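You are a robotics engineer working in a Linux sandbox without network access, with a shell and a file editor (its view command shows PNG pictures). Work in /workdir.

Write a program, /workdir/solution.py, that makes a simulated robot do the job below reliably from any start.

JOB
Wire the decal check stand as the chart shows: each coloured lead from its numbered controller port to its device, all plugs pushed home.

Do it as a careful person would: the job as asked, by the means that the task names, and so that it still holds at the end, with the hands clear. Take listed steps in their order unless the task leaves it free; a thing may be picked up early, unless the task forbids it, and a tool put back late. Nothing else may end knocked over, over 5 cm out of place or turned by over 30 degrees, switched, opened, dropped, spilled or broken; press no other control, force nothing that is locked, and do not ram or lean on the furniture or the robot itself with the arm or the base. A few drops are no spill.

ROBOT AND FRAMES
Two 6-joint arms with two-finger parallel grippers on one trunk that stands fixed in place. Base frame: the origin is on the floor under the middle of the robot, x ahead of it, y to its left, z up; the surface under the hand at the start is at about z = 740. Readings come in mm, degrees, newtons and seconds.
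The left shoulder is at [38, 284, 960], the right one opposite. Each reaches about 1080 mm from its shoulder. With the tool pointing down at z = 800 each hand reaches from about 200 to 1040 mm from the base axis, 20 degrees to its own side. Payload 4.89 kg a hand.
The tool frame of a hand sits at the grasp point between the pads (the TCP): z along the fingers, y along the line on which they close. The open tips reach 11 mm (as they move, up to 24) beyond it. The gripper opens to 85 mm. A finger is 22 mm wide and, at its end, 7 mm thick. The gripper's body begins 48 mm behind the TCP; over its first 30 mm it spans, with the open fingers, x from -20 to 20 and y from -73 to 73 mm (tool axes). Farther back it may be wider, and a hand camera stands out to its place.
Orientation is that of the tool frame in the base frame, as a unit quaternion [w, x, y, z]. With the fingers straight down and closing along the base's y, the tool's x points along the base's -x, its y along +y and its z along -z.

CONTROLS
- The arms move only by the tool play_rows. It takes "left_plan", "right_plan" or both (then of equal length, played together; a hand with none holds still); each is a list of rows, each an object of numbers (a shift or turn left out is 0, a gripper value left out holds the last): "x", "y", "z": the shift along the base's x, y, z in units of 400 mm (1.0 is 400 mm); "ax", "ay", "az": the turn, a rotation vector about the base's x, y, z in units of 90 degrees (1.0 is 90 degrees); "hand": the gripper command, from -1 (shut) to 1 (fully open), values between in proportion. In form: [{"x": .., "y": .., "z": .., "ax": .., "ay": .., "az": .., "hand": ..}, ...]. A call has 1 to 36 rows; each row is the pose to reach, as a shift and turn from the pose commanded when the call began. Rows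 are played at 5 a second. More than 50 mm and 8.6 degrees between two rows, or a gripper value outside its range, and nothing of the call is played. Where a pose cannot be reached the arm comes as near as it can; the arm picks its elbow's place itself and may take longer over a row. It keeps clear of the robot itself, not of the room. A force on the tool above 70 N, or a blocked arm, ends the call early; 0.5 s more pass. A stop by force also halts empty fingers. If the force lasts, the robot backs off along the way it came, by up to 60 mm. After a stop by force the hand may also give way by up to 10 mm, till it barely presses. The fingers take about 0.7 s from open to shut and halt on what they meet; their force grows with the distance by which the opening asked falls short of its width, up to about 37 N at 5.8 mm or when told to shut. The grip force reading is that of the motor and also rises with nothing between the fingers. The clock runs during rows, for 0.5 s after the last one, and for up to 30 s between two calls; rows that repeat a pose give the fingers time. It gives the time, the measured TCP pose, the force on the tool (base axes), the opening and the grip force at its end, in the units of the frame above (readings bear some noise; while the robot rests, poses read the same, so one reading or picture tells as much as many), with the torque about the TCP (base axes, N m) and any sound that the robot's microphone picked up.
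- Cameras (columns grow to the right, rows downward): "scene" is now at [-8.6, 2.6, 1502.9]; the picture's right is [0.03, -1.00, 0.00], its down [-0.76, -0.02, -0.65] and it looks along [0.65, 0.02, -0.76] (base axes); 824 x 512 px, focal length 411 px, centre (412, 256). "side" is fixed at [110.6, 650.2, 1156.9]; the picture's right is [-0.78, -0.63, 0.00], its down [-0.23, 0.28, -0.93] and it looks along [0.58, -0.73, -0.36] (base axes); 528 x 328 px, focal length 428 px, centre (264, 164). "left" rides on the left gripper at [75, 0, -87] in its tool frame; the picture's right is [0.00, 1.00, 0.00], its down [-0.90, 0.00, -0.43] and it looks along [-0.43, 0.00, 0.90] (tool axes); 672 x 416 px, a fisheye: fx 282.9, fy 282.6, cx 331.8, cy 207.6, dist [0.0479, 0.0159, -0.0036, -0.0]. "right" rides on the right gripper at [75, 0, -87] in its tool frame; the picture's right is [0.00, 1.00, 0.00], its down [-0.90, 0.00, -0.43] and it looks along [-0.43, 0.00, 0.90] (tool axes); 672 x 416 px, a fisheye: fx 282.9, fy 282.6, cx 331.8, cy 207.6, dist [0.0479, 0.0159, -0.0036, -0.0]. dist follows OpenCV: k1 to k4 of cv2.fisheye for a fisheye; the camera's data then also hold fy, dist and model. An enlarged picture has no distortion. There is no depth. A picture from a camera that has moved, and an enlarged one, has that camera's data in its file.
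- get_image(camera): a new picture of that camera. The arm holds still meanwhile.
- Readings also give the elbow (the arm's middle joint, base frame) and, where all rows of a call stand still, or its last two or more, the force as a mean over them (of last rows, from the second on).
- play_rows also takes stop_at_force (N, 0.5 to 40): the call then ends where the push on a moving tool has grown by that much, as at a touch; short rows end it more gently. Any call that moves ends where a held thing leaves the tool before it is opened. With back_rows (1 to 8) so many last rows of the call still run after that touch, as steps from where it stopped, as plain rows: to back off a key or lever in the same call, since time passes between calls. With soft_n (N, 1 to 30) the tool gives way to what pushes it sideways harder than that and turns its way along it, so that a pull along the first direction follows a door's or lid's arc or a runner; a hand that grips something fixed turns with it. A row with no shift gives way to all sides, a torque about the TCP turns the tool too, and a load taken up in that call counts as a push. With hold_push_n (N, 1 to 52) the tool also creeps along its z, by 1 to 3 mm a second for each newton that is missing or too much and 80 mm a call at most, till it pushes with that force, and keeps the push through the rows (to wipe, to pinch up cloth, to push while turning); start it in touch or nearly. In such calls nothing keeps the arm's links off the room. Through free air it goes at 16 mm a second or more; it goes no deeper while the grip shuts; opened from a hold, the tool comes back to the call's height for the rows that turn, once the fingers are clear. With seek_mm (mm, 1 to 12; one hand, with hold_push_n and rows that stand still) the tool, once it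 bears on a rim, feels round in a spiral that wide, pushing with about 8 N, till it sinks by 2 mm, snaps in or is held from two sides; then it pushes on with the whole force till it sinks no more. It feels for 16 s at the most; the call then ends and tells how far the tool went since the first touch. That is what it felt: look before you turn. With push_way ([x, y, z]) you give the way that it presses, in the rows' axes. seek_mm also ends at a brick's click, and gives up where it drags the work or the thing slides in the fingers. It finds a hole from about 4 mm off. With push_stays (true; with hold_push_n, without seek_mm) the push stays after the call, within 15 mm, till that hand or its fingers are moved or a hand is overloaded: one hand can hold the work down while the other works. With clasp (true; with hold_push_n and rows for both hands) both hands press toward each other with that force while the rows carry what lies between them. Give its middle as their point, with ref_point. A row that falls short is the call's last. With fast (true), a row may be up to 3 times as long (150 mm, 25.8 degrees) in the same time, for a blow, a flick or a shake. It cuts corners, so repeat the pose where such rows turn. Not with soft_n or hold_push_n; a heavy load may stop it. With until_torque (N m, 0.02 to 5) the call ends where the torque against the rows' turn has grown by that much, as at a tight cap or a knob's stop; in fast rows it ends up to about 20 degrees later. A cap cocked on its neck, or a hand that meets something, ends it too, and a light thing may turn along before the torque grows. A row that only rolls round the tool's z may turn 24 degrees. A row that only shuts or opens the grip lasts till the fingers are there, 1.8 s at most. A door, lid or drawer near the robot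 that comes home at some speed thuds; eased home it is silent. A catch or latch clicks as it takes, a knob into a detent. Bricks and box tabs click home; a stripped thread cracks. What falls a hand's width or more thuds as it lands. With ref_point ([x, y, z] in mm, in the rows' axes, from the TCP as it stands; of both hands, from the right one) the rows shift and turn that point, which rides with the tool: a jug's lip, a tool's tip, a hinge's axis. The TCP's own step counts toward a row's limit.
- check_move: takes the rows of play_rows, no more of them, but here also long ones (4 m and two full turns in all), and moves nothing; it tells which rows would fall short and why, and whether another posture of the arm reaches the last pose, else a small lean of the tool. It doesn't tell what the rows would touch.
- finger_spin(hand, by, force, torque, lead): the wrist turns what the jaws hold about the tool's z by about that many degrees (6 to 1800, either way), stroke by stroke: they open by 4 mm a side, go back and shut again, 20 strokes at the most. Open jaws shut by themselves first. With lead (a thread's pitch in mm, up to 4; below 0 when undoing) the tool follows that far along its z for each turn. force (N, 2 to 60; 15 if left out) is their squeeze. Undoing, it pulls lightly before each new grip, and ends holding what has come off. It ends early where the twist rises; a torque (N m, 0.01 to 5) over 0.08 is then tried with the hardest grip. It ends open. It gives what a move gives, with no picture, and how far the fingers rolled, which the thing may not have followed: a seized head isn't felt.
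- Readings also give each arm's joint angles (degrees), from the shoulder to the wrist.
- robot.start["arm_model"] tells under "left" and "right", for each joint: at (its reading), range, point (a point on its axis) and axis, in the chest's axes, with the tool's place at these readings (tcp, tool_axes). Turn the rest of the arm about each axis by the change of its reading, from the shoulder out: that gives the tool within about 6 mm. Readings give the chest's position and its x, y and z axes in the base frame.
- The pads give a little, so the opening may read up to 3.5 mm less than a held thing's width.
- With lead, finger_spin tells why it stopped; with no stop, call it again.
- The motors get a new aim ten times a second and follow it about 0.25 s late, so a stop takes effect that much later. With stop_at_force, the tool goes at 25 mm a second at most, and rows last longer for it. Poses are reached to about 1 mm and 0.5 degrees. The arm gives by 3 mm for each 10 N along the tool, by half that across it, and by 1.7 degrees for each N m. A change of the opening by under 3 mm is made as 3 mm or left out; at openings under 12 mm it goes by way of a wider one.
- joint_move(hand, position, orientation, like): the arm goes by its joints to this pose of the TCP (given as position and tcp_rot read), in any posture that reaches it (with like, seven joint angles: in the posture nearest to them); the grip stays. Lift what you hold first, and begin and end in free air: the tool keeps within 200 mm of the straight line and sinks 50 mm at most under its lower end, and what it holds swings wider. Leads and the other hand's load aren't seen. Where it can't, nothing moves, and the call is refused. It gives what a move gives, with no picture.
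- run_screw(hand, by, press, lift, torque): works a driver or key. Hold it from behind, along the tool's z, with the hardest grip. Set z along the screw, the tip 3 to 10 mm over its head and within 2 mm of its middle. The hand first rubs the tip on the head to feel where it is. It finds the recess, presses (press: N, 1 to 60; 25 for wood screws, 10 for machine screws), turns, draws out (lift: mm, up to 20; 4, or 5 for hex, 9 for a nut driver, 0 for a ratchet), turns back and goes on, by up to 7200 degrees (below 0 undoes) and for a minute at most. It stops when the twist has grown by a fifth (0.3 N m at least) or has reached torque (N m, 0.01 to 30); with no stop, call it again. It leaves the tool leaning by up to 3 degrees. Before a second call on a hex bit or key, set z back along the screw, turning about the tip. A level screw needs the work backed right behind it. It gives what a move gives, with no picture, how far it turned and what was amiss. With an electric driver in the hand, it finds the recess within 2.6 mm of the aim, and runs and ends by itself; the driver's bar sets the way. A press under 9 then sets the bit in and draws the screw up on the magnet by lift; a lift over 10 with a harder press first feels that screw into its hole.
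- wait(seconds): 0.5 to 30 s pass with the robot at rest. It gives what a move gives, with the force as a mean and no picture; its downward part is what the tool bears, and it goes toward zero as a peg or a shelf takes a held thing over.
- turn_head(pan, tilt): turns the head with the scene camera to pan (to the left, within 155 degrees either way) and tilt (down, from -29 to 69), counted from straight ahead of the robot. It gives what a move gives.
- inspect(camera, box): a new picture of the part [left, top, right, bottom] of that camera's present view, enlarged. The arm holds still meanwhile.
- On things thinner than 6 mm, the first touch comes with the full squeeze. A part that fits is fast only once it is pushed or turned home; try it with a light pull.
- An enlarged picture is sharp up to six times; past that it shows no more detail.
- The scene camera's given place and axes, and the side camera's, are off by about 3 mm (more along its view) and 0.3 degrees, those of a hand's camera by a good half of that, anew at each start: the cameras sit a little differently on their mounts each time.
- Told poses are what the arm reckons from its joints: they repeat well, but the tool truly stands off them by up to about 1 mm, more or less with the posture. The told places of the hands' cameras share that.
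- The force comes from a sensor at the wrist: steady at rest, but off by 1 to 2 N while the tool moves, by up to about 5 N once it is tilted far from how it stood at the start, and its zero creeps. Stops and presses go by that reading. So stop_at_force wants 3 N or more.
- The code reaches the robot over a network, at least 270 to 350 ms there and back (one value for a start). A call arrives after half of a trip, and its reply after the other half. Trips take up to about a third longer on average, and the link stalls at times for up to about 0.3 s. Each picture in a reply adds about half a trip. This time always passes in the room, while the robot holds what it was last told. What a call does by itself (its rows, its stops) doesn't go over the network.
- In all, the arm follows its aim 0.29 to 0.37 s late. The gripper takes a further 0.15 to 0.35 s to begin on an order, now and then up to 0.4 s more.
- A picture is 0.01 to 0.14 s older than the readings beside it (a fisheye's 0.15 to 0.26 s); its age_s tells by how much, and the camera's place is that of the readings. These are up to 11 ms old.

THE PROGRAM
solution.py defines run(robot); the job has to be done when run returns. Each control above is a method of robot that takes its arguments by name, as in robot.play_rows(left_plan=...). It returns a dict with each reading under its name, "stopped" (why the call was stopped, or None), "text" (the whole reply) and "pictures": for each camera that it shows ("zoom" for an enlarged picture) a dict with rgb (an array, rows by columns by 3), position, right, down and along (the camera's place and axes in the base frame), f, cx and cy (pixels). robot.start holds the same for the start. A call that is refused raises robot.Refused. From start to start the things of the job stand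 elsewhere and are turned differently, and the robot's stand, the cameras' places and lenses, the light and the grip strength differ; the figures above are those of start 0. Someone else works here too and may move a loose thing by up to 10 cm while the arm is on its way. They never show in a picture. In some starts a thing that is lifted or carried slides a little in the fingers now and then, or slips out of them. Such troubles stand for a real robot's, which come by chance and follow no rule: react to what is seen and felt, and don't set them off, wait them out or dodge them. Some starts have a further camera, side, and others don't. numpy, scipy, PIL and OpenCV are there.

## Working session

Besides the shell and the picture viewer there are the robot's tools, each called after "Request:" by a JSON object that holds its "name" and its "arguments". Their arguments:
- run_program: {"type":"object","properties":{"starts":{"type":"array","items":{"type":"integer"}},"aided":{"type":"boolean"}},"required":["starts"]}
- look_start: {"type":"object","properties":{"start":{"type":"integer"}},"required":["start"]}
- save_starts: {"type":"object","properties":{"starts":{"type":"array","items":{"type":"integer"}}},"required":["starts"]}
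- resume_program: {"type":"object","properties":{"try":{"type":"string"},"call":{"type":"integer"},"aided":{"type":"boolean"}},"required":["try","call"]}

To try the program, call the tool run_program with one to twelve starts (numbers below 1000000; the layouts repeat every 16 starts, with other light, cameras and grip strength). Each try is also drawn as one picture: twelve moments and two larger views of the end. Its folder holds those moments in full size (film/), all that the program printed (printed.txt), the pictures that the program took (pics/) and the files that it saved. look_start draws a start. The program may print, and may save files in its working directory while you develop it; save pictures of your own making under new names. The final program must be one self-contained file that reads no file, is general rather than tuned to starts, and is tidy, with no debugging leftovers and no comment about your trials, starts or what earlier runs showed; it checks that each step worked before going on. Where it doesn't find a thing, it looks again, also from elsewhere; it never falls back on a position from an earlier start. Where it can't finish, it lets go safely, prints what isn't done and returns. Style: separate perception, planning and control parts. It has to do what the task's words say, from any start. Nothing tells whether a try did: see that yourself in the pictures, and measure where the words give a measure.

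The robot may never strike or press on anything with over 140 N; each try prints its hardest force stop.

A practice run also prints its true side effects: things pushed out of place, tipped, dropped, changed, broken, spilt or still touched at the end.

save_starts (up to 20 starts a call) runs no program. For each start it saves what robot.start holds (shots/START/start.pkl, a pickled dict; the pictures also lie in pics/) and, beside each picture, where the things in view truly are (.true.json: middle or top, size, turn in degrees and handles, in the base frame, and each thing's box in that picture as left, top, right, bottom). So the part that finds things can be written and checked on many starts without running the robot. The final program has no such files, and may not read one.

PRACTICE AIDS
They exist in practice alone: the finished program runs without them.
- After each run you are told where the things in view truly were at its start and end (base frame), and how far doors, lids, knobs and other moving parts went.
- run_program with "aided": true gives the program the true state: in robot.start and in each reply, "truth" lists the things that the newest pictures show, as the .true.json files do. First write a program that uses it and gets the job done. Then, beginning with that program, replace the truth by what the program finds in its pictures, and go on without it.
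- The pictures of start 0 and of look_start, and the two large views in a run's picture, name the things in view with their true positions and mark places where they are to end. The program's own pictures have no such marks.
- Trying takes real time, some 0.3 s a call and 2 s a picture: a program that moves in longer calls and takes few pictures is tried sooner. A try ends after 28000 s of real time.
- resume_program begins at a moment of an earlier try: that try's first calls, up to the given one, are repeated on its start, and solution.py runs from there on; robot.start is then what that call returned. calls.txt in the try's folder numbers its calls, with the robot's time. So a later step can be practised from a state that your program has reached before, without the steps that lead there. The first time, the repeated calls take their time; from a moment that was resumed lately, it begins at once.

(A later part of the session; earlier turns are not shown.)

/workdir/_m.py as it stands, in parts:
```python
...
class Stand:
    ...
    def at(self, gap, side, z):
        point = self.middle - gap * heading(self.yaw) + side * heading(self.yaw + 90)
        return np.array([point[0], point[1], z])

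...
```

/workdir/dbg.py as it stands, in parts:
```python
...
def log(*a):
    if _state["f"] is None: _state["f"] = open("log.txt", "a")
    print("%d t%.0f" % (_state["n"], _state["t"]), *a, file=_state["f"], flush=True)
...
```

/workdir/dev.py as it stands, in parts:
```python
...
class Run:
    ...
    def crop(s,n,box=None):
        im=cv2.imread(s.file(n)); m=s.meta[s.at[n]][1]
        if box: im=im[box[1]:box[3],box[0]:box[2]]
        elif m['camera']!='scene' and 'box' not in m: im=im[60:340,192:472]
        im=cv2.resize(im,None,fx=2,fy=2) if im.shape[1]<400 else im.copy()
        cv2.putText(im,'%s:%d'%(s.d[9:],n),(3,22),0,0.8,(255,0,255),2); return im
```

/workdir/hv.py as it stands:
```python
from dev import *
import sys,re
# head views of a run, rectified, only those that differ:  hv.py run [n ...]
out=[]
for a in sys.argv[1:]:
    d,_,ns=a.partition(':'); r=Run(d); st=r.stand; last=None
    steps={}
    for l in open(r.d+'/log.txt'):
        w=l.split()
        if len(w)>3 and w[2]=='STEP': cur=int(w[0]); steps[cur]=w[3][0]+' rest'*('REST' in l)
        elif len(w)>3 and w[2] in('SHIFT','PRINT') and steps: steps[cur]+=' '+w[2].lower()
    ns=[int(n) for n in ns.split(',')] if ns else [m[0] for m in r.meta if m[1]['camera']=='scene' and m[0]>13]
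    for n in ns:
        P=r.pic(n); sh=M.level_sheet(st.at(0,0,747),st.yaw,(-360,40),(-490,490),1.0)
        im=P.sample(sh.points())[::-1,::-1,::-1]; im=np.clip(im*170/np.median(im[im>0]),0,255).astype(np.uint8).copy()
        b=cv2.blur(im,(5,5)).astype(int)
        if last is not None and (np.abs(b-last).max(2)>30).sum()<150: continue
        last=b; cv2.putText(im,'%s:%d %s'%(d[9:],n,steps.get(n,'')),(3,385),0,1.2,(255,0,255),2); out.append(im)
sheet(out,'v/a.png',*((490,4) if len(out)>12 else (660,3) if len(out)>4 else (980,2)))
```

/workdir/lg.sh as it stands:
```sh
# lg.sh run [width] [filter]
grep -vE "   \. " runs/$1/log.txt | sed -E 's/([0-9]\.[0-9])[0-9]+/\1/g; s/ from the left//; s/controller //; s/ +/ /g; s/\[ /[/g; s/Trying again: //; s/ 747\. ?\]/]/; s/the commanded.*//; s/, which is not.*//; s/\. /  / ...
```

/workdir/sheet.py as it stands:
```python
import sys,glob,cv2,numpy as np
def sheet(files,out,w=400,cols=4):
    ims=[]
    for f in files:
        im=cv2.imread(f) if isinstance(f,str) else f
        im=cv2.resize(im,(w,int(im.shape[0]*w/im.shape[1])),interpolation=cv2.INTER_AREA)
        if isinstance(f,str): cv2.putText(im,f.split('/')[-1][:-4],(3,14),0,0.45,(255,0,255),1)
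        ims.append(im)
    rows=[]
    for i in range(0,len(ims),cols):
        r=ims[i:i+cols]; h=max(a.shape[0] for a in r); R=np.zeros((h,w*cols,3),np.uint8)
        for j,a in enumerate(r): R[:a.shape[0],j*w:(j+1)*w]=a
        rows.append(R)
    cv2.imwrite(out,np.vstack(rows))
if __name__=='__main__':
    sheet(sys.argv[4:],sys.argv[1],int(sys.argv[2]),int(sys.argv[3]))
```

Request:
{"name": "run_program", "arguments": {"starts": [117,133,116,132,124,125,127,128,120,149]}}

```text
start 117: the program ran to its end; ended at 987 s after 313 calls; force stops 0; side effects: none; picture: runs/014_start117/film.png
truly, at the start (base frame, mm): yellow lead middle [635.0, -47.0, 744.0]; yellow plug middle [747.0, 8.0, 747.0], turned -83.0 degrees; yellow plug middle [775.0, -37.0, 747.0], turned -76.0 degrees; white lead middle [573.0, 148.0, 742.0]; white plug middle [699.0, 184.0, 747.0], turned -85.0 degrees; white plug middle [704.0, 134.0, 747.0], turned -85.0 degrees; blue lead middle [688.0, 221.0, 746.0]; blue plug middle [811.0, 176.0, 747.0], turned -127.0 degrees; blue plug middle [781.0, 136.0, 747.0], turned -127.0 degrees; orange lead middle [709.0, -371.0, 743.0]; orange plug middle [836.0, -403.0, 747.0], turned -115.0 degrees; orange plug middle [815.0, -448.0, 747.0], turned -115.0 degrees; green lead middle [653.0, -97.0, 744.0]; green plug middle [785.0, -128.0, 747.0], turned -115.0 degrees; green plug middle [759.0, -172.0, 747.0], turned -106.0 degrees; red lead middle [636.0, -268.0, 743.0]
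truly, at the end (base frame, mm): yellow lead middle [767.0, 173.0, 757.0]; yellow plug middle [872.0, 315.0, 770.0], turned -90.0 degrees; yellow plug middle [871.0, 30.0, 770.0], turned -90.0 degrees; white lead middle [761.0, 82.0, 757.0]; white plug middle [869.0, 220.0, 770.0], turned -90.0 degrees; white plug middle [869.0, -50.0, 770.0], turned -90.0 degrees; blue lead middle [745.0, 59.0, 753.0]; blue plug middle [869.0, 125.0, 770.0], turned -90.0 degrees; blue plug middle [869.0, -10.0, 770.0], turned -90.0 degrees; orange lead middle [747.0, -178.0, 754.0]; orange plug middle [869.0, -90.0, 770.0], turned -90.0 degrees; orange plug middle [869.0, -265.0, 770.0], turned -90.0 degrees; green lead middle [754.0, -241.0, 753.0]; green plug middle [871.0, -130.0, 770.0], turned -90.0 degrees; green plug middle [871.0, -360.0, 770.0], turned -90.0 degrees; red lead middle [765.0, -312.0, 754.0]
Trying again: something lies in the fingers' way.
All leads are plugged in.

start 133: the program ran to its end; ended at 861 s after 286 calls; force stops 0; side effects: none; picture: runs/014_start133/film.png
truly, at the start (base frame, mm): yellow lead middle [635.0, -47.0, 744.0]; yellow plug middle [747.0, 8.0, 747.0], turned -83.0 degrees; yellow plug middle [775.0, -37.0, 747.0], turned -76.0 degrees; white lead middle [573.0, 148.0, 742.0]; white plug middle [699.0, 184.0, 747.0], turned -85.0 degrees; white plug middle [704.0, 134.0, 747.0], turned -85.0 degrees; blue lead middle [688.0, 221.0, 746.0]; blue plug middle [811.0, 176.0, 747.0], turned -127.0 degrees; blue plug middle [781.0, 136.0, 747.0], turned -127.0 degrees; orange lead middle [709.0, -371.0, 743.0]; orange plug middle [836.0, -403.0, 747.0], turned -115.0 degrees; orange plug middle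 [815.0, -448.0, 747.0], turned -115.0 degrees; green lead middle [653.0, -97.0, 744.0]; green plug middle [785.0, -128.0, 747.0], turned -115.0 degrees; green plug middle [759.0, -172.0, 747.0], turned -106.0 degrees; red lead middle [636.0, -268.0, 743.0]
truly, at the end (base frame, mm): yellow lead middle [766.0, 176.0, 757.0]; yellow plug middle [871.0, 315.0, 770.0], turned -89.0 degrees; yellow plug middle [871.0, 30.0, 770.0], turned -90.0 degrees; white lead middle [760.0, 86.0, 754.0]; white plug middle [869.0, 220.0, 770.0], turned -89.0 degrees; white plug middle [868.0, -49.0, 770.0], turned -94.0 degrees; blue lead middle [752.0, 78.0, 757.0]; blue plug middle [869.0, 125.0, 769.0], turned -91.0 degrees; blue plug middle [869.0, -10.0, 770.0], turned -90.0 degrees; orange lead middle [747.0, -177.0, 755.0]; orange plug middle [869.0, -90.0, 770.0], turned -89.0 degrees; orange plug middle [869.0, -265.0, 770.0], turned -90.0 degrees; green lead middle [754.0, -244.0, 754.0]; green plug middle [871.0, -130.0, 770.0], turned -90.0 degrees; green plug middle [871.0, -360.0, 770.0], turned -91.0 degrees; red lead middle [765.0, -312.0, 754.0]
All leads are plugged in.

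start 116: the program ran to its end; ended at 925 s after 303 calls; force stops 0; side effects: none; picture: runs/014_start116/film.png
truly, at the start (base frame, mm): yellow lead middle [670.0, 65.0, 744.0]; yellow plug middle [806.0, 86.0, 747.0], turned -92.0 degrees; yellow plug middle [796.0, 35.0, 747.0], turned -90.0 degrees; white lead middle [694.0, 361.0, 743.0]; white plug middle [823.0, 338.0, 747.0], turned -111.0 degrees; white plug middle [805.0, 291.0, 747.0], turned -111.0 degrees; blue lead middle [633.0, 82.0, 745.0]; blue plug middle [710.0, 176.0, 747.0], turned -60.0 degrees; blue plug middle [762.0, 137.0, 747.0], turned -64.0 degrees; orange lead middle [699.0, -390.0, 743.0]; orange plug middle [809.0, -319.0, 747.0], turned -68.0 degrees; orange plug middle [828.0, -366.0, 747.0], turned -68.0 degrees; green lead middle [697.0, -133.0, 743.0]; green plug middle [812.0, -66.0, 747.0], turned -70.0 degrees; green plug middle [829.0, -113.0, 747.0], turned -70.0 degrees; red lead middle [692.0, -258.0, 743.0]
truly, at the end (base frame, mm): yellow lead middle [765.0, 217.0, 755.0]; yellow plug middle [871.0, 365.0, 770.0], turned -89.0 degrees; yellow plug middle [871.0, 80.0, 770.0], turned -90.0 degrees; white lead middle [761.0, 135.0, 755.0]; white plug middle [869.0, 270.0, 770.0], turned -89.0 degrees; white plug middle [869.0, 0.0, 770.0], turned -91.0 degrees; blue lead middle [744.0, 104.0, 752.0]; blue plug middle [869.0, 174.0, 770.0], turned -89.0 degrees; blue plug middle [869.0, 40.0, 770.0], turned -90.0 degrees; orange lead middle [747.0, -132.0, 754.0]; orange plug middle [869.0, -41.0, 770.0], turned -89.0 degrees; orange plug middle [869.0, -216.0, 770.0], turned -89.0 degrees; green lead middle [754.0, -194.0, 753.0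]; green plug middle [871.0, -80.0, 770.0], turned -90.0 degrees; green plug middle [871.0, -310.0, 770.0], turned -90.0 degrees; red lead middle [765.0, -262.0, 753.0]
All leads are plugged in.

start 132: the program ran to its end; ended at 995 s after 328 calls; force stops 0; side effects: none; picture: runs/014_start132/film.png
truly, at the start (base frame, mm): yellow lead middle [670.0, 65.0, 744.0]; yellow plug middle [806.0, 86.0, 747.0], turned -92.0 degrees; yellow plug middle [796.0, 35.0, 747.0], turned -90.0 degrees; white lead middle [694.0, 361.0, 743.0]; white plug middle [823.0, 338.0, 747.0], turned -111.0 degrees; white plug middle [805.0, 291.0, 747.0], turned -111.0 degrees; blue lead middle [633.0, 82.0, 745.0]; blue plug middle [710.0, 176.0, 747.0], turned -60.0 degrees; blue plug middle [762.0, 137.0, 747.0], turned -64.0 degrees; orange lead middle [699.0, -390.0, 743.0]; orange plug middle [809.0, -319.0, 747.0], turned -68.0 degrees; orange plug middle [828.0, -366.0, 747.0], turned -68.0 degrees; green lead middle [697.0, -133.0, 743.0]; green plug middle [812.0, -66.0, 747.0], turned -70.0 degrees; green plug middle [829.0, -113.0, 747.0], turned -70.0 degrees; red lead middle [692.0, -258.0, 743.0]
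truly, at the end (base frame, mm): yellow lead middle [766.0, 214.0, 755.0]; yellow plug middle [872.0, 365.0, 770.0], turned -90.0 degrees; yellow plug middle [872.0, 80.0, 770.0], turned -90.0 degrees; white lead middle [761.0, 135.0, 755.0]; white plug middle [869.0, 269.0, 770.0], turned -89.0 degrees; white plug middle [869.0, 0.0, 770.0], turned -90.0 degrees; blue lead middle [745.0, 104.0, 752.0]; blue plug middle [869.0, 174.0, 770.0], turned -89.0 degrees; blue plug middle [869.0, 40.0, 770.0], turned -90.0 degrees; orange lead middle [747.0, -126.0, 754.0]; orange plug middle [869.0, -40.0, 770.0], turned -90.0 degrees; orange plug middle [869.0, -215.0, 770.0], turned -90.0 degrees; green lead middle [754.0, -197.0, 754.0]; green plug middle [871.0, -80.0, 770.0], turned -90.0 degrees; green plug middle [871.0, -310.0, 770.0], turned -90.0 degrees; red lead middle [765.0, -261.0, 753.0]
All leads are plugged in.

start 124: the program ran to its end; ended at 926 s after 312 calls; force stops 0; side effects: none; picture: runs/014_start124/film.png
truly, at the start (base frame, mm): yellow lead middle [562.0, 140.0, 744.0]; yellow plug middle [698.0, 122.0, 747.0], turned -101.0 degrees; yellow plug middle [678.0, 89.0, 747.0], turned -100.0 degrees; white lead middle [554.0, 349.0, 743.0]; white plug middle [677.0, 395.0, 747.0], turned -81.0 degrees; white plug middle [685.0, 346.0, 747.0], turned -81.0 degrees; blue lead middle [542.0, 170.0, 744.0]; blue plug middle [637.0, 243.0, 747.0], turned -71.0 degrees; blue plug middle [674.0, 216.0, 747.0], turned -64.0 degrees; orange lead middle [458.0, -221.0, 740.0]; orange plug middle [587.0, -215.0, 747.0], turned -99.0 degrees; orange plug middle [584.0, -263.0, 747.0], turned -98.0 degrees; green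 lead middle [586.0, -37.0, 743.0]; green plug middle [719.0, -45.0, 747.0], turned -104.0 degrees; green plug middle [707.0, -94.0, 747.0], turned -104.0 degrees; red lead middle [601.0, -222.0, 743.0]
truly, at the end (base frame, mm): yellow lead middle [665.0, 268.0, 755.0]; yellow plug middle [772.0, 415.0, 770.0], turned -90.0 degrees; yellow plug middle [771.0, 130.0, 770.0], turned -90.0 degrees; white lead middle [661.0, 184.0, 755.0]; white plug middle [769.0, 320.0, 770.0], turned -90.0 degrees; white plug middle [769.0, 50.0, 770.0], turned -91.0 degrees; blue lead middle [645.0, 160.0, 752.0]; blue plug middle [769.0, 225.0, 770.0], turned -90.0 degrees; blue plug middle [769.0, 90.0, 770.0], turned -90.0 degrees; orange lead middle [647.0, -77.0, 754.0]; orange plug middle [769.0, 10.0, 770.0], turned -90.0 degrees; orange plug middle [769.0, -165.0, 770.0], turned -90.0 degrees; green lead middle [654.0, -145.0, 754.0]; green plug middle [771.0, -30.0, 770.0], turned -90.0 degrees; green plug middle [771.0, -260.0, 770.0], turned -90.0 degrees; red lead middle [665.0, -212.0, 754.0]
All leads are plugged in.

start 125: the program ran to its end; ended at 1453 s after 494 calls; force stops 0; side effects: none; picture: runs/014_start125/film.png
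truly, at the start (base frame, mm): yellow lead middle [620.0, -68.0, 743.0]; yellow plug middle [748.0, -104.0, 747.0], turned -117.0 degrees; yellow plug middle [725.0, -149.0, 747.0], turned -117.0 degrees; white lead middle [558.0, 89.0, 743.0]; white plug middle [677.0, 143.0, 747.0], turned -76.0 degrees; white plug middle [689.0, 95.0, 747.0], turned -76.0 degrees; blue lead middle [548.0, -73.0, 743.0]; blue plug middle [677.0, -47.0, 747.0], turned -90.0 degrees; blue plug middle [676.0, -97.0, 747.0], turned -87.0 degrees; orange lead middle [631.0, -540.0, 743.0]; orange plug middle [732.0, -456.0, 747.0], turned -62.0 degrees; orange plug middle [756.0, -501.0, 747.0], turned -62.0 degrees; green lead middle [649.0, -275.0, 743.0]; green plug middle [765.0, -209.0, 747.0], turned -71.0 degrees; green plug middle [781.0, -256.0, 747.0], turned -71.0 degrees; red lead middle [606.0, -366.0, 743.0]
truly, at the end (base frame, mm): yellow lead middle [778.0, 109.0, 769.0]; yellow plug middle [821.0, 215.0, 770.0], turned -89.0 degrees; yellow plug middle [821.0, -70.0, 770.0], turned -91.0 degrees; white lead middle [714.0, -32.0, 754.0]; white plug middle [819.0, 120.0, 770.0], turned -90.0 degrees; white plug middle [819.0, -150.0, 770.0], turned -90.0 degrees; blue lead middle [709.0, -78.0, 763.0]; blue plug middle [819.0, 25.0, 769.0], turned -90.0 degrees; blue plug middle [819.0, -110.0, 770.0], turned -90.0 degrees; orange lead middle [699.0, -265.0, 753.0]; orange plug middle [819.0, -190.0, 770.0], turned -89.0 degrees; orange plug middle [818.0, -364.0, 770.0], turned -93.0 degrees; green lead middle [708.0, -354.0, 753.0]; green plug middle [821.0, -230.0, 770.0], turned -90.0 degrees; green plug middle [821.0, -460.0, 770.0], turned -90.0 degrees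; red lead middle [717.0, -401.0, 759.0]
Trying again: stopped in row 5 (right hand): the force on the tool changed by as much as was asked; the commanded pose now lies on the row's line, as far along as the tool got.
Trying again: stopped in row 6 (right hand): the force on the tool changed by as much as was asked; the commanded pose now lies on the row's line, as far along as the tool got.
Trying again: stopped in row 6 (right hand): the force on the tool changed by as much as was asked; the commanded pose now lies on the row's line, as far along as the tool got.
Trying again: something lies in the fingers' way.
All leads are plugged in.

start 127: the program ran to its end; ended at 855 s after 296 calls; force stops 0; side effects: none; picture: runs/014_start127/film.png
truly, at the start (base frame, mm): yellow lead middle [388.0, 28.0, 743.0]; yellow plug middle [516.0, -16.0, 747.0], turned -120.0 degrees; yellow plug middle [486.0, -58.0, 747.0], turned -118.0 degrees; white lead middle [333.0, 145.0, 743.0]; white plug middle [449.0, 206.0, 747.0], turned -73.0 degrees; white plug middle [463.0, 158.0, 747.0], turned -73.0 degrees; blue lead middle [325.0, 24.0, 744.0]; blue plug middle [430.0, 102.0, 747.0], turned -65.0 degrees; blue plug middle [452.0, 57.0, 747.0], turned -65.0 degrees; orange lead middle [324.0, -480.0, 743.0]; orange plug middle [429.0, -403.0, 747.0], turned -65.0 degrees; orange plug middle [451.0, -448.0, 747.0], turned -65.0 degrees; green lead middle [339.0, -192.0, 743.0]; green plug middle [465.0, -146.0, 747.0], turned -81.0 degrees; green plug middle [473.0, -195.0, 747.0], turned -81.0 degrees; red lead middle [416.0, -244.0, 743.0]
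truly, at the end (base frame, mm): yellow lead middle [501.0, 120.0, 763.0]; yellow plug middle [571.0, 265.0, 770.0], turned -90.0 degrees; yellow plug middle [571.0, -20.0, 770.0], turned -91.0 degrees; white lead middle [461.0, 34.0, 755.0]; white plug middle [569.0, 170.0, 770.0], turned -90.0 degrees; white plug middle [569.0, -100.0, 770.0], turned -90.0 degrees; blue lead middle [444.0, 6.0, 751.0]; blue plug middle [569.0, 75.0, 770.0], turned -89.0 degrees; blue plug middle [569.0, -60.0, 770.0], turned -90.0 degrees; orange lead middle [447.0, -227.0, 754.0]; orange plug middle [569.0, -140.0, 770.0], turned -90.0 degrees; orange plug middle [569.0, -315.0, 770.0], turned -90.0 degrees; green lead middle [454.0, -295.0, 754.0]; green plug middle [571.0, -180.0, 770.0], turned -90.0 degrees; green plug middle [571.0, -410.0, 770.0], turned -90.0 degrees; red lead middle [466.0, -368.0, 753.0]
All leads are plugged in.

start 128: the program ran to its end; ended at 1162 s after 381 calls; force stops 0; side effects: none; picture: runs/014_start128/film.png
truly, at the start (base frame, mm): yellow lead middle [592.0, 38.0, 747.0]; yellow plug middle [706.0, 6.0, 748.0], turned 84.0 degrees; yellow plug middle [718.0, -19.0, 747.0], turned 62.0 degrees; white lead middle [573.0, 343.0, 743.0]; white plug middle [699.0, 309.0, 747.0], turned -116.0 degrees; white plug middle [677.0, 264.0, 747.0], turned -116.0 degrees; blue lead middle [554.0, 45.0, 743.0]; blue plug middle [672.0, 107.0, 747.0], turned -70.0 degrees; blue plug middle [679.0, 65.0, 747.0], turned -72.0 degrees; orange lead middle [546.0, -325.0, 744.0]; orange plug middle [672.0, -339.0, 747.0], turned -105.0 degrees; orange plug middle [665.0, -388.0, 747.0], turned -107.0 degrees; green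 lead middle [584.0, -217.0, 743.0]; green plug middle [700.0, -150.0, 747.0], turned -70.0 degrees; green plug middle [716.0, -197.0, 747.0], turned -71.0 degrees; red lead middle [499.0, -252.0, 744.0]
truly, at the end (base frame, mm): yellow lead middle [665.0, 172.0, 753.0]; yellow plug middle [771.0, 315.0, 770.0], turned -90.0 degrees; yellow plug middle [771.0, 30.0, 770.0], turned -90.0 degrees; white lead middle [660.0, 84.0, 757.0]; white plug middle [769.0, 220.0, 771.0], turned -90.0 degrees; white plug middle [769.0, -50.0, 770.0], turned -90.0 degrees; blue lead middle [644.0, 59.0, 752.0]; blue plug middle [769.0, 125.0, 770.0], turned -90.0 degrees; blue plug middle [769.0, -10.0, 770.0], turned -90.0 degrees; orange lead middle [647.0, -179.0, 753.0]; orange plug middle [769.0, -90.0, 770.0], turned -89.0 degrees; orange plug middle [769.0, -265.0, 770.0], turned -90.0 degrees; green lead middle [654.0, -245.0, 753.0]; green plug middle [771.0, -130.0, 770.0], turned -90.0 degrees; green plug middle [771.0, -360.0, 770.0], turned -90.0 degrees; red lead middle [665.0, -312.0, 756.0]
Trying again: something lies in the fingers' way.
Trying again: something lies in the fingers' way.
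All leads are plugged in.

start 120: the program ran to its end; ended at 991 s after 329 calls; force stops 0; side effects: none; picture: runs/014_start120/film.png
truly, at the start (base frame, mm): yellow lead middle [665.0, -17.0, 743.0]; yellow plug middle [754.0, 83.0, 747.0], turned -52.0 degrees; yellow plug middle [784.0, 43.0, 747.0], turned -53.0 degrees; white lead middle [617.0, 322.0, 743.0]; white plug middle [734.0, 382.0, 747.0], turned -74.0 degrees; white plug middle [748.0, 334.0, 747.0], turned -74.0 degrees; blue lead middle [638.0, 179.0, 743.0]; blue plug middle [767.0, 205.0, 747.0], turned -89.0 degrees; blue plug middle [767.0, 155.0, 747.0], turned -89.0 degrees; orange lead middle [612.0, -358.0, 743.0]; orange plug middle [717.0, -279.0, 747.0], turned -64.0 degrees; orange plug middle [739.0, -324.0, 747.0], turned -64.0 degrees; green lead middle [629.0, -126.0, 745.0]; green plug middle [719.0, -27.0, 747.0], turned -52.0 degrees; green plug middle [743.0, -60.0, 747.0], turned -50.0 degrees; red lead middle [600.0, -115.0, 744.0]
truly, at the end (base frame, mm): yellow lead middle [715.0, 272.0, 755.0]; yellow plug middle [822.0, 415.0, 770.0], turned -90.0 degrees; yellow plug middle [822.0, 130.0, 770.0], turned -90.0 degrees; white lead middle [711.0, 183.0, 755.0]; white plug middle [819.0, 319.0, 770.0], turned -90.0 degrees; white plug middle [819.0, 50.0, 770.0], turned -90.0 degrees; blue lead middle [695.0, 165.0, 752.0]; blue plug middle [819.0, 224.0, 770.0], turned -89.0 degrees; blue plug middle [819.0, 90.0, 770.0], turned -90.0 degrees; orange lead middle [697.0, -77.0, 754.0]; orange plug middle [819.0, 10.0, 770.0], turned -90.0 degrees; orange plug middle [819.0, -165.0, 770.0], turned -90.0 degrees; green lead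 middle [702.0, -145.0, 757.0]; green plug middle [821.0, -30.0, 770.0], turned -90.0 degrees; green plug middle [821.0, -260.0, 770.0], turned -90.0 degrees; red lead middle [718.0, -195.0, 752.0]
Trying again: something lies in the fingers' way.
Trying again: something lies in the fingers' way.
Trying again: something lies in the fingers' way.
All leads are plugged in.

start 149: the program ran to its end; ended at 996 s after 321 calls; force stops 0; side effects: none; picture: runs/014_start149/film.png
truly, at the start (base frame, mm): yellow lead middle [635.0, -47.0, 744.0]; yellow plug middle [747.0, 8.0, 747.0], turned -83.0 degrees; yellow plug middle [775.0, -37.0, 747.0], turned -76.0 degrees; white lead middle [573.0, 148.0, 742.0]; white plug middle [699.0, 184.0, 747.0], turned -85.0 degrees; white plug middle [704.0, 134.0, 747.0], turned -85.0 degrees; blue lead middle [688.0, 221.0, 746.0]; blue plug middle [811.0, 176.0, 747.0], turned -127.0 degrees; blue plug middle [781.0, 136.0, 747.0], turned -127.0 degrees; orange lead middle [709.0, -371.0, 743.0]; orange plug middle [836.0, -403.0, 747.0], turned -115.0 degrees; orange plug middle [815.0, -448.0, 747.0], turned -115.0 degrees; green lead middle [653.0, -97.0, 744.0]; green plug middle [785.0, -128.0, 747.0], turned -115.0 degrees; green plug middle [759.0, -172.0, 747.0], turned -106.0 degrees; red lead middle [636.0, -268.0, 743.0]
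truly, at the end (base frame, mm): yellow lead middle [767.0, 179.0, 754.0]; yellow plug middle [871.0, 315.0, 770.0], turned -90.0 degrees; yellow plug middle [871.0, 30.0, 770.0], turned -90.0 degrees; white lead middle [760.0, 81.0, 755.0]; white plug middle [869.0, 219.0, 770.0], turned -89.0 degrees; white plug middle [869.0, -49.0, 770.0], turned -93.0 degrees; blue lead middle [749.0, 78.0, 754.0]; blue plug middle [869.0, 125.0, 770.0], turned -91.0 degrees; blue plug middle [869.0, -10.0, 770.0], turned -90.0 degrees; orange lead middle [747.0, -178.0, 754.0]; orange plug middle [869.0, -90.0, 770.0], turned -90.0 degrees; orange plug middle [869.0, -265.0, 770.0], turned -90.0 degrees; green lead middle [754.0, -243.0, 753.0]; green plug middle [871.0, -130.0, 770.0], turned -90.0 degrees; green plug middle [871.0, -360.0, 770.0], turned -90.0 degrees; red lead middle [765.0, -312.0, 754.0]
Trying again: the blue plug didn't go into controller port 2.
Trying again: something lies in the fingers' way.
All leads are plugged in.
```

```bash
cd /workdir; cp -r src src_v4; cat ends.py | head -20; python3 ends.py $(cd runs; ls -d 014*); for s in 125 133 149; do bash lg.sh 014_start$s 260 'DRAW|PRINT|SHIFT|caught|False|check'; done; grep -c pop runs/014*/log.txt
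```

```text
from dev import *
import sys,glob
# last picture of the film, and last head view of each run
out=[]
for d in sys.argv[1:]:
    r=Run(d); st=r.stand
    n=[m[0] for m in r.meta if m[1]['camera']=='scene'][-1]
    P=r.pic(n); sh=M.level_sheet(st.at(0,0,747),st.yaw,(-360,40),(-490,490),1.0)
    im=P.sample(sh.points())[::-1,::-1,::-1]; im=np.clip(im*170/np.median(im[im>0]),0,255).astype(np.uint8).copy()
    cv2.putText(im,'%s:%d'%(d[9:],n),(3,385),0,1.2,(255,0,255),2); out.append(im)
sheet(out,'v/a.png',660,3)
obwy 129 orange device 4 [735.9 -548.9] -63 0.7|131 close 0 0.8|grasp False 4.7|SHIFT nudge 38 [-21.8 42.8 0 ] 0.0 2.2|width 0.0|slid [0 0 0.] 0.0|
obwy 139 orange device 4 [722.3 -507.4] -69 0.5|141 close 0 0.6|grasp False 8.4|SHIFT nudge 38 [-17.2 44.8 0 ] 0.0 4.8|width 0.0|slid [0 0 0.] 0.0|
obwy 149 orange device 4 [703.7 -467.1] -57 0.6|151 close 0 0.8|grasp True 0.9|width 14.3|156 PRINT stopped in row 5 (right hand): the force on the tool changed by as much as was asked;|check red device 6 0.0 -12.0|
orbwy 162 orange device 4 [787.6 -479.4] -12 0.7|164 close 0 0.8|grasp False 7.7|SHIFT 3 -38 [-45 -0.8 0 ] 0.7 1.5|width 2.8|slid [0 0 0.] 3.1|
y 278 yellow port 1 [680.3 -148.] -90 0.7|DRAW 0 [645.3 -134.3 765.5] [-102.4 -436.9 0 ] 3.8|width 13.7|slid [-10.3 -43.2 -7.9] 13.7|
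y 290 yellow port 1 [561.8 -508.] -102 0.7|DRAW 0 [563.8 -498.5 765.5] [-20.9 -72.7 0 ] 1.7|width 13.7|slid [0 0 0.] 13.7|
y 299 yellow port 1 [561.4 -545.2] -114 0.8|DRAW 37 [600.3 -380 764.8] [-57.3 -191.2 0 ] 4.6|width 3.1|slid [0 0 0.] 2.8|
y 309 yellow device 1 [672.9 -313.5] 30 0.5 REST [-80.1 55.9 0 ] -30.2|311 close -3 0.7|grasp True 1.1|width 14.0|315 PRINT stopped in row 6 (right hand): the force on the tool changed by as much as was asked;|caught [5.2 0.7 -0.6]|caught [5.1 0.4 -1.4]|astray
y 341 yellow device 1 [632.5 -261.9] -96 0.5|343 close 0 0.7|grasp False 2.4|SHIFT 0 8 [43.3 -12.4 0 ] 0.8 1.9|width 14.0|slid [0 0 0.] 14.0|
y 353 yellow device 1 [679.5 -263.8] -99 0.6 REST [-96 31.9 0 ] -21.8|355 close 0 0.7|grasp True 0.0|width 13.7|359 PRINT stopped in row 6 (right hand): the force on the tool changed by as much as was asked;|check orange port 4 0.0 12.0|
y 381 yellow device 1 [631.7 -233.2] -114 0.4|383 close -3 0.6|grasp False 5.0|SHIFT 0 -27 [-14.6 63.3 0 ] 1.1 3.7|down [-1.1 -0.1 -1.5]|width 7.3|slid [0 0 0.] 7.3|
y 393 yellow device 1 [615.7 -170.7] -138 0.6|395 close 0 0.7|grasp True 0.1|width 14.0|h 0.2 -2.0|h 0.1 2.0|push True -1.1 -8|check red device 6 0.7 -0.0|check green device 5 0.6 1.0|width 14.0|check orange device 4 0.6 0.5|check red port 6 0.8 1.5|width 14.0

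gbwyo 79 green device 5 [779.2 -198.5] -12 0.5|81 close 0 0.5|grasp False 6.9|SHIFT 0 -29 [-34.2 7.3 0 ] 0.0 0.3|width 8.4|slid [0 0 0.] 8.4|
gbwyo 89 green device 5 [751.3 -201.8] -15 0.6|91 close -3 0.7|grasp False 1.0|SHIFT 0 -12 [-19.7 15.4 0 ] 0.0 0.7|width 13.6|slid [0 0 0.] 13.6|
bwyo 138 blue device 3 [816 174.3] -6 0.7|140 close 0 0.8|grasp True 0.0|width 18.0|h 0.2 -2.0|h 0.2 -1.0|push False -4.1 -1|h 0.2 4.0|push True 0.9 -1|
wyo 157 white device 2 [707.1 151.2] 0 0.3|159 close 0 0.5|grasp False 8.6|SHIFT 3 -38 [-39.4 21.8 0 ] 0.5 1.0|width 3.2|slid [0 0 0.] 2.8|
yo 195 yellow port 1 [758.7 -77.9] 69 0.7|DRAW 22 [666.6 -121 764.8] [-73.6 390.2 0 ] 2.4|width 3.2|slid [0 0 0.] 3.2|
o 248 orange device 4 [744.4 -441.6] -69 0.7|250 close 0 0.8|grasp True 0.0|width 13.6|h 0.1 -0.0|h 0.1 1.0|push True 1.3 -4|check red device 6 0.8 -0.0|check green device 5 0.6 -0.0|check orange device 4 0.8 -0.5|check red port 6 0.8 -1.0|check green port 5 0

gobwy 79 green device 5 [775.3 -191.3] -9 0.4|81 close 0 0.6|grasp False 3.9|SHIFT 0 -20 [-29.6 4.7 0 ] 0.0 0.2|width 13.5|slid [0 0 0.] 13.5|
gobwy 89 green device 5 [753.6 -200.2] -15 0.5|91 close 0 0.7|grasp False 1.0|SHIFT 0 -12 [-20.5 14.3 0 ] 0.0 0.7|width 13.5|slid [0 0 0.] 13.5|
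bwy 152 blue port 2 [783.2 134.6] -36 0.7|154 close 0 0.8|grasp True 0.0|width 17.9|h 0.1 -1.0|h 0.1 -1.0|push False -6.2 -9|h 0.1 1.0|push False -6.3 -1|h 0.1 1.0|h 0.1 -0.0|push False -7.3 -5|174 PRINT the blue plug didn't go into port 2.|
wy 206 white device 2 [710.2 149.4] 0 0.3|208 close 3 0.5|grasp False 8.7|SHIFT 3 -38 [-48.1 13.8 0 ] 0.5 1.0|width 2.9|slid [0 0 0.] 2.9|
y 244 yellow port 1 [764.2 -63.7] 66 0.7|DRAW 25 [663.2 -131.8 764.8] [-66.2 461.2 0 ] 2.6|width 3.6|slid [0 0 0.] 3.1|
y 256 yellow device 1 [701.8 272.4] -33 0.7|258 close 0 0.9|grasp True 0.0|width 13.5|h 0.2 -0.0|h 0.2 -1.0|push False -4.1 -4|h 0.2 2.0|push True 1.0 -1|
y 274 yellow port 1 [705.4 28.5] -63 0.7|276 close -3 0.8|grasp True 0.8|down [-0.1 -0.4 -3.2]|278 PRINT something lies in the fingers' way.|
y 282 yellow port 1 [705.9 28.1] -63 0.7|284 close -3 0.8|grasp True 0.7|width 13.5|h 0.1 -0.0|h 0.1 2.0|push True 0.4 -5|check red device 6 0.8 -0.5|check green device 5 0.7 -0.5|check orange device 4 0.9 -1.0|check red port 6 0.8 -1.0|check green port 5 0.8 

runs/014_start116/log.txt:0
runs/014_start117/log.txt:0
runs/014_start120/log.txt:0
runs/014_start124/log.txt:0
runs/014_start125/log.txt:2
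runs/014_start127/log.txt:0
runs/014_start128/log.txt:0
runs/014_start132/log.txt:0
runs/014_start133/log.txt:0
runs/014_start149/log.txt:0
```

View /workdir/v/a.png

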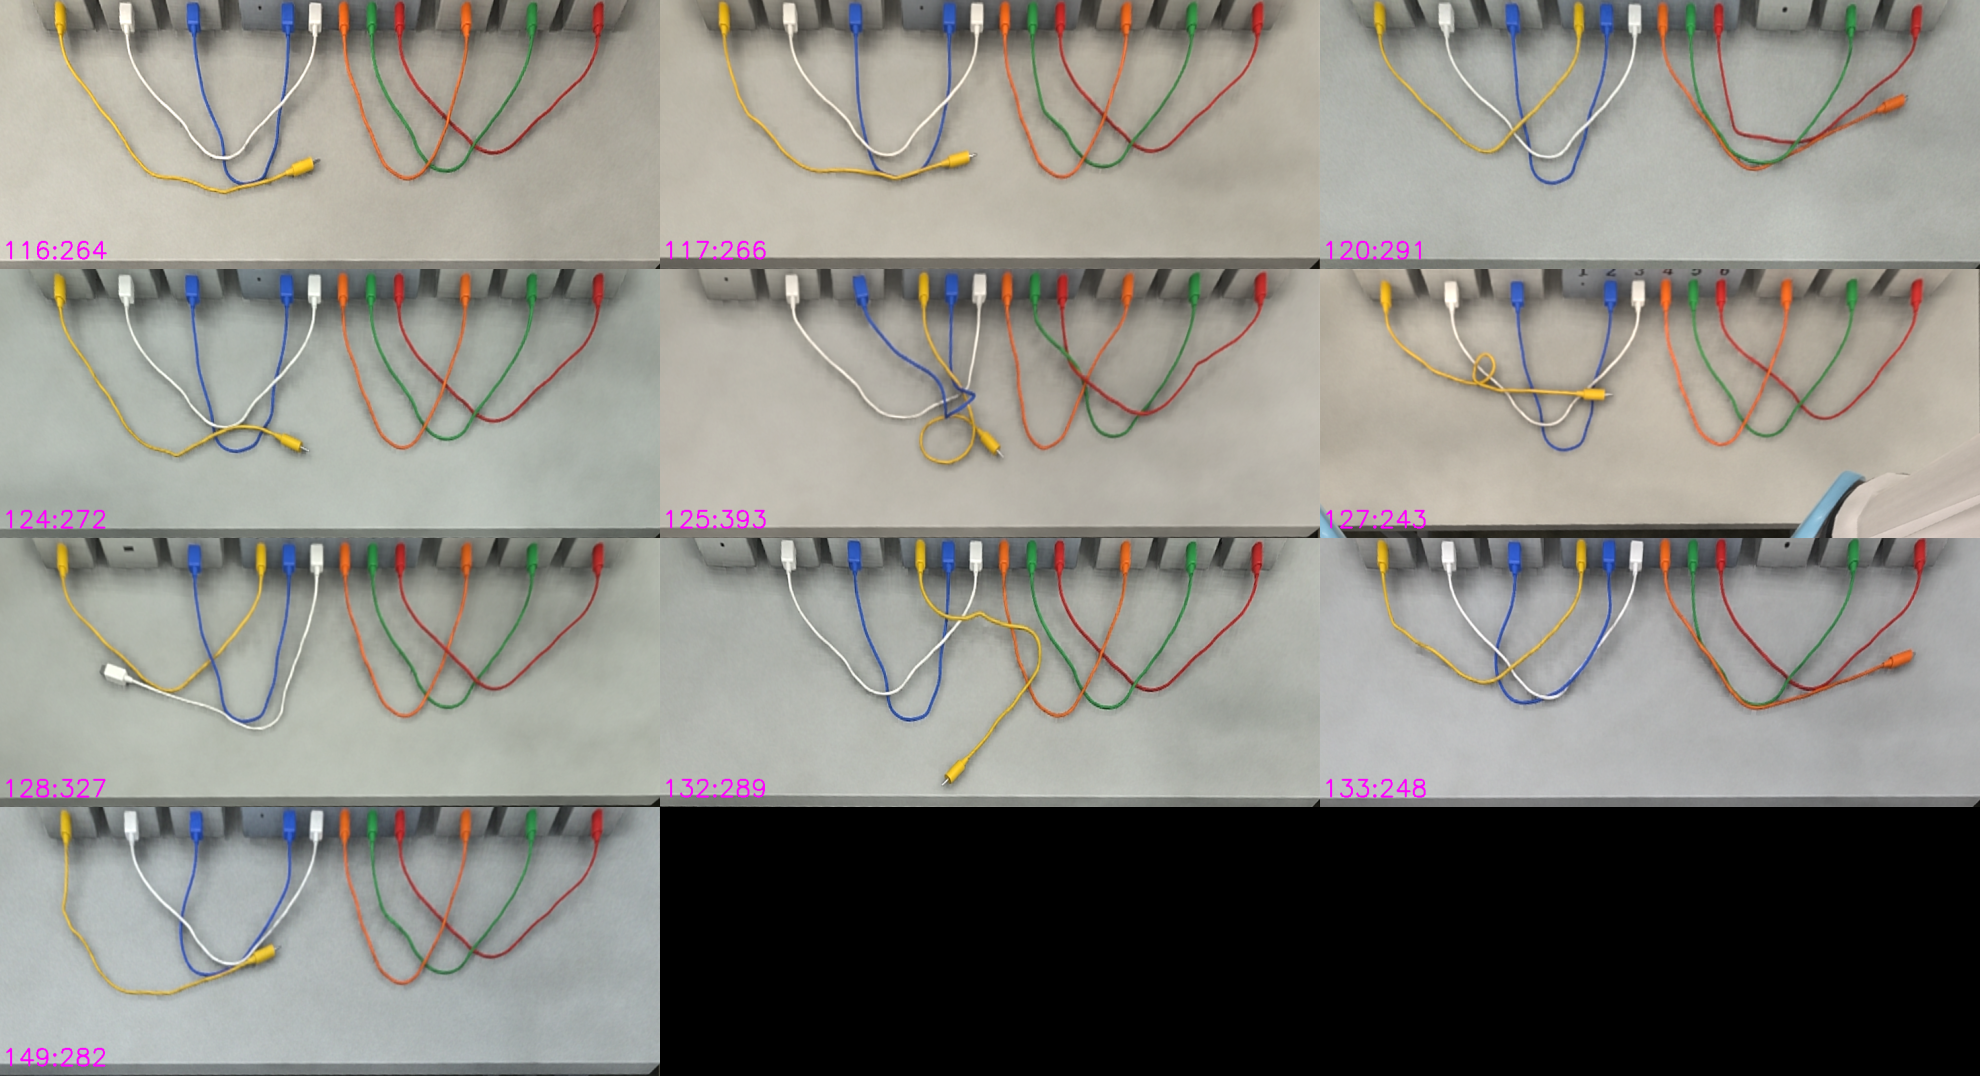

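```bash
cd /workdir && bash lg.sh 014_start125 330 | tail -22; python3 hv.py 014_start125:129,139,149,162,264,278,290,299,309,327,341,353,367,381,393 2>&1 | tail -2
```

```text
obwy 139 orange device 4 [722.3 -507.4] -69 0.5|141 close 0 0.6|grasp False 8.4|SHIFT nudge 38 [-17.2 44.8 0 ] 0.0 4.8|width 0.0|slid [0 0 0.] 0.0|
obwy 149 orange device 4 [703.7 -467.1] -57 0.6|151 close 0 0.8|grasp True 0.9|width 14.3|156 PRINT stopped in row 5 (right hand): the force on the tool changed by as much as was asked;|check red device 6 0.0 -12.0|
orbwy 162 orange device 4 [787.6 -479.4] -12 0.7|164 close 0 0.8|grasp False 7.7|SHIFT 3 -38 [-45 -0.8 0 ] 0.7 1.5|width 2.8|slid [0 0 0.] 3.1|
orbwy 172 orange device 4 [741.4 -488.3] -24 0.8|174 close 0 0.8|grasp True 0.0|width 13.7|h 0.1 -1.0|h 0.1 1.0|push True 0.6 -5|
rbwy 186 red device 6 [623.6 -536.] -75 0.7|188 close -3 0.8|grasp True 0.0|width 14.0|h 0.1 -1.0|h 0.1 0.0|push True -0.0 -5|
bwy 200 yellow port 1 [721.9 -148.5] -27 0.7 REST [-55.9 -40.1 0 ] -8.2|202 close 0 0.8|grasp True 0.0|width 13.7|
bwy 211 yellow device 1 [745.8 -104.4] -27 0.7 REST [-63.9 -40.1 0 ] -6.9|213 close 0 0.8|grasp True 0.0|width 14.0|
bwy 222 blue port 2 [676.2 -97.] 0 0.7|224 close 0 0.8|grasp True 0.0|width 17.9|h 0.2 -1.0|h 0.2 2.0|push True 2.5 -5|
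bwy 236 blue device 3 [702 0.1] 3 0.7|238 close 0 0.8|grasp True 0.0|width 17.9|h 0.1 -4.0|h 0.1 2.0|push True -0.8 -3|
wy 250 white port 3 [690 94.3] 12 0.5|252 close 0 0.6|grasp True 0.0|width 17.9|h 0.2 1.0|h 0.2 -1.0|push True 2.2 -3|
wy 264 white device 2 [680.4 140.3] 60 0.3|266 close 0 0.7|grasp True 0.0|width 17.9|h 0.1 -1.0|h 0.1 -1.0|push True -0.5 -5|
y 278 yellow port 1 [680.3 -148.] -90 0.7|DRAW 0 [645.3 -134.3 765.5] [-102.4 -436.9 0 ] 3.8|width 13.7|slid [-10.3 -43.2 -7.9] 13.7|
y 290 yellow port 1 [561.8 -508.] -102 0.7|DRAW 0 [563.8 -498.5 765.5] [-20.9 -72.7 0 ] 1.7|width 13.7|slid [0 0 0.] 13.7|
y 299 yellow port 1 [561.4 -545.2] -114 0.8|DRAW 37 [600.3 -380 764.8] [-57.3 -191.2 0 ] 4.6|width 3.1|slid [0 0 0.] 2.8|
y 309 yellow device 1 [672.9 -313.5] 30 0.5 REST [-80.1 55.9 0 ] -30.2|311 close -3 0.7|grasp True 1.1|width 14.0|315 PRINT stopped in row 6 (right hand): the force on the tool changed by as much as was asked;|caught [5.2 0.7 -0.6]|caught [5.1 0.4 -1.4]|astray [-2.6 0 -0.7]|
y 326 yellow port 1 [611.3 -683.8] -84 0.5|328 close 0 0.7|grasp True 0.0|width 13.7|h 0.2 -0.0|h 0.2 -0.0|push True 2.0 -5|
y 341 yellow device 1 [632.5 -261.9] -96 0.5|343 close 0 0.7|grasp False 2.4|SHIFT 0 8 [43.3 -12.4 0 ] 0.8 1.9|width 14.0|slid [0 0 0.] 14.0|
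y 353 yellow device 1 [679.5 -263.8] -99 0.6 REST [-96 31.9 0 ] -21.8|355 close 0 0.7|grasp True 0.0|width 13.7|359 PRINT stopped in row 6 (right hand): the force on the tool changed by as much as was asked;|check orange port 4 0.0 12.0|
oy 367 orange port 4 [759.3 -176.9] 0 0.8|369 close 3 0.8|grasp True 0.0|width 14.0|h 0.2 -0.0|h 0.2 -0.0|push True 1.7 -4|
y 381 yellow device 1 [631.7 -233.2] -114 0.4|383 close -3 0.6|grasp False 5.0|SHIFT 0 -27 [-14.6 63.3 0 ] 1.1 3.7|down [-1.1 -0.1 -1.5]|width 7.3|slid [0 0 0.] 7.3|
y 393 yellow device 1 [615.7 -170.7] -138 0.6|395 close 0 0.7|grasp True 0.1|width 14.0|h 0.2 -2.0|h 0.1 2.0|push True -1.1 -8|check red device 6 0.7 -0.0|check green device 5 0.6 1.0|width 14.0|check orange device 4 0.6 0.5|check red port 6 0.8 1.5|width 14.0|check green port 5 0.7 -1.5|check orange port 4 0.8 -1.5|check white 

             ~~~~^^^
KeyError: 327
```

```bash
cd /workdir && python3 hv.py 014_start125:129,139,149,162,264,278,290,299,309,326,341,353,367,381,393 2>&1 | tail -2
```

```text
(no output)
```

View /workdir/v/a.png

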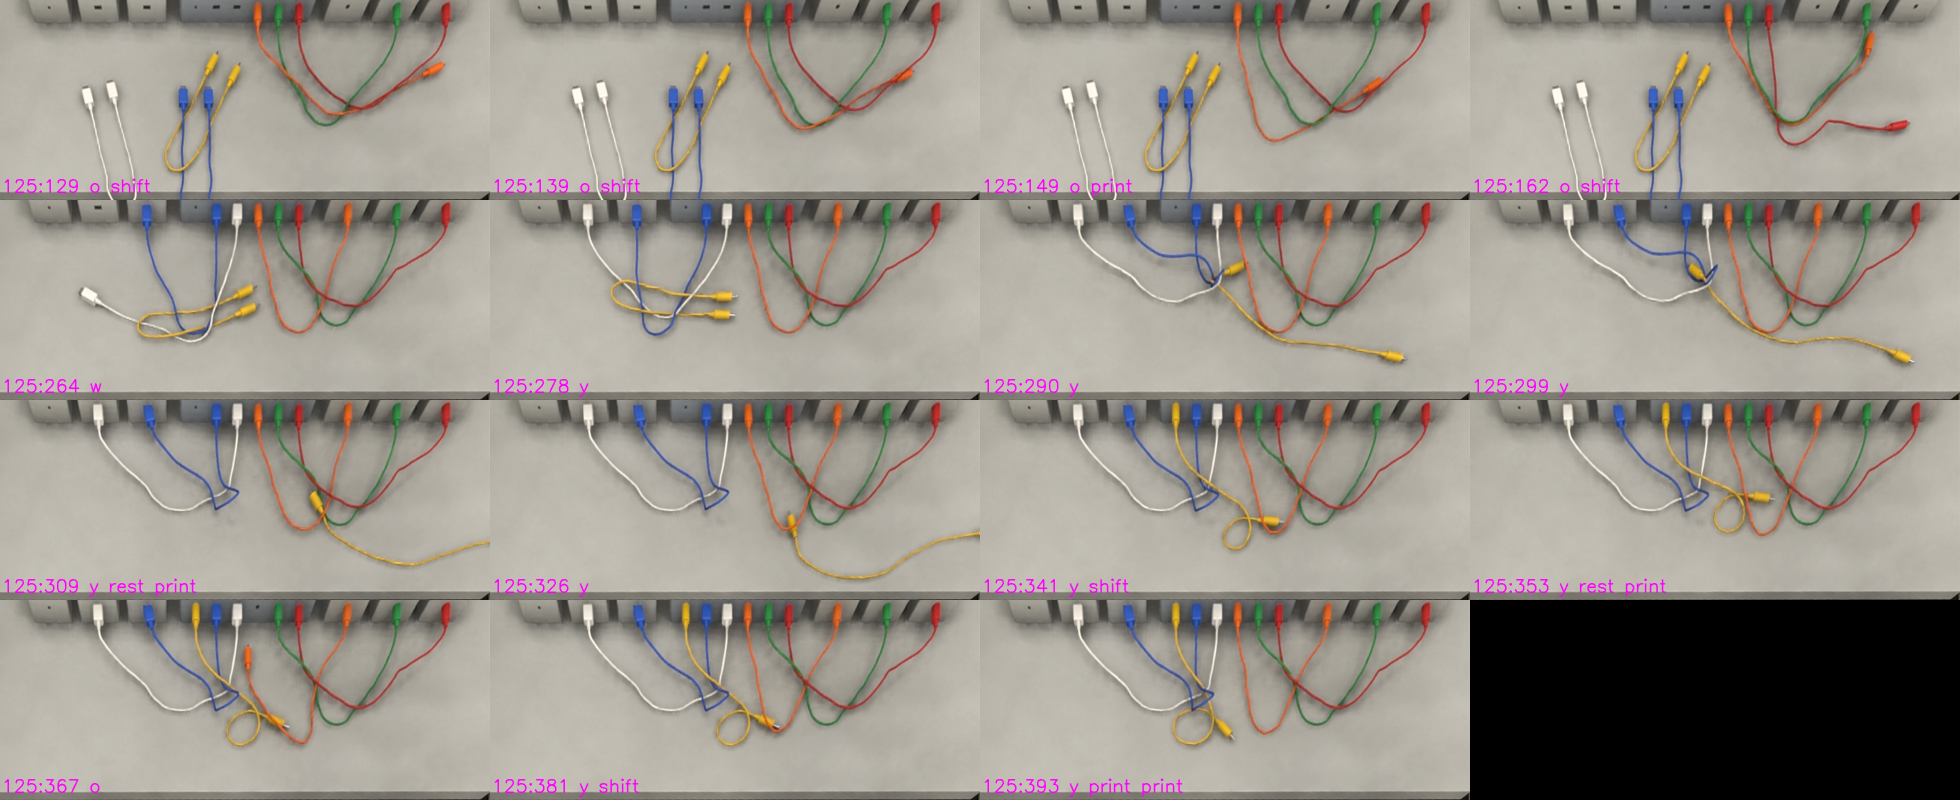

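```bash
cd /workdir && for s in 117 120 128 125 149; do bash lg.sh 014_start$s 2000 'PRINT' | grep -oE "[^|]*\|[^|]*\|[^|]*\|[^|]*PRINT[^|]*" | cut -c1-200; done; python3 - <<'E'
from dev import *
ims=[]
for s in (117,120,128,125,149):
    r=Run('014_start%d'%s)
    for l in open(r.d+'/log.txt'):
        w=l.split()
        if 'PRINT Trying' in l:
            n=max(k for k in r.at if k<=int(w[0]) and 'box' not in r.meta[r.at[k]][1]); ims.append(r.crop(n))
sheet(ims,'v/a.png',490,4)
E
```

```text
grasp False 7.0|SHIFT 0 -29 [-23 -9.8 0 ] 0.8 1.0|down [-0.6 0.6 -3.9]|184 PRINT something lies in the fingers' way.
width 18.0|astray [-1.1 1.9 2.1]|check yellow device 1 0.9 0.0|312 PRINT All leads are plugged in.
151 close 3 0.8|grasp True 0.0|down [-0.3 0.1 -5.5]|153 PRINT something lies in the fingers' way.
159 close 3 0.8|grasp True 0.0|down [0.1 -0 -6.2]|161 PRINT something lies in the fingers' way.
wyo 193 white port 3 [735.4 303.] 66 0.3|DRAW 0 [699 309.3 765.5] [-157.2 120.8 0 ] 4.5|down [0.2 0.4 -6.5]|196 PRINT something lies in the fingers' way.
check blue device 3 0.8 0.5|check white device 2 0.8 0.5|check yellow device 1 0.9 -0.5|328 PRINT All leads are plugged in.
84 close -3 0.8|grasp True 0.1|down [-0.4 0.5 -6.4]|86 PRINT something lies in the fingers' way.
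92 close -3 0.8|grasp True 0.1|down [0.1 -0.1 -6.2]|94 PRINT something lies in the fingers' way.
astray [-1.2 0.6 2.2]|check yellow device 1 0.8 1.5|width 14.0|380 PRINT All leads are plugged in.
151 close 0 0.8|grasp True 0.9|width 14.3|156 PRINT stopped in row 5 (right hand): the force on the tool changed by as much as was asked;
311 close -3 0.7|grasp True 1.1|width 14.0|315 PRINT stopped in row 6 (right hand): the force on the tool changed by as much as was asked;
355 close 0 0.7|grasp True 0.0|width 13.7|359 PRINT stopped in row 6 (right hand): the force on the tool changed by as much as was asked;
check yellow port 1 0.7 -2.5|check blue device 3 0.2 2.0|down [0.1 0.1 -6.9]|443 PRINT something lies in the fingers' way.
astray [-0.5 1.1 2.7]|check yellow device 1 0.8 1.0|width 14.0|493 PRINT All leads are plugged in.
h 0.1 1.0|h 0.1 -0.0|push False -7.3 -5|174 PRINT the blue plug didn't go into port 2.
276 close -3 0.8|grasp True 0.8|down [-0.1 -0.4 -3.2]|278 PRINT something lies in the fingers' way.
check blue device 3 0.8 0.0|check white device 2 0.8 -0.0|check yellow device 1 0.8 0.0|320 PRINT All leads are plugged in.
```

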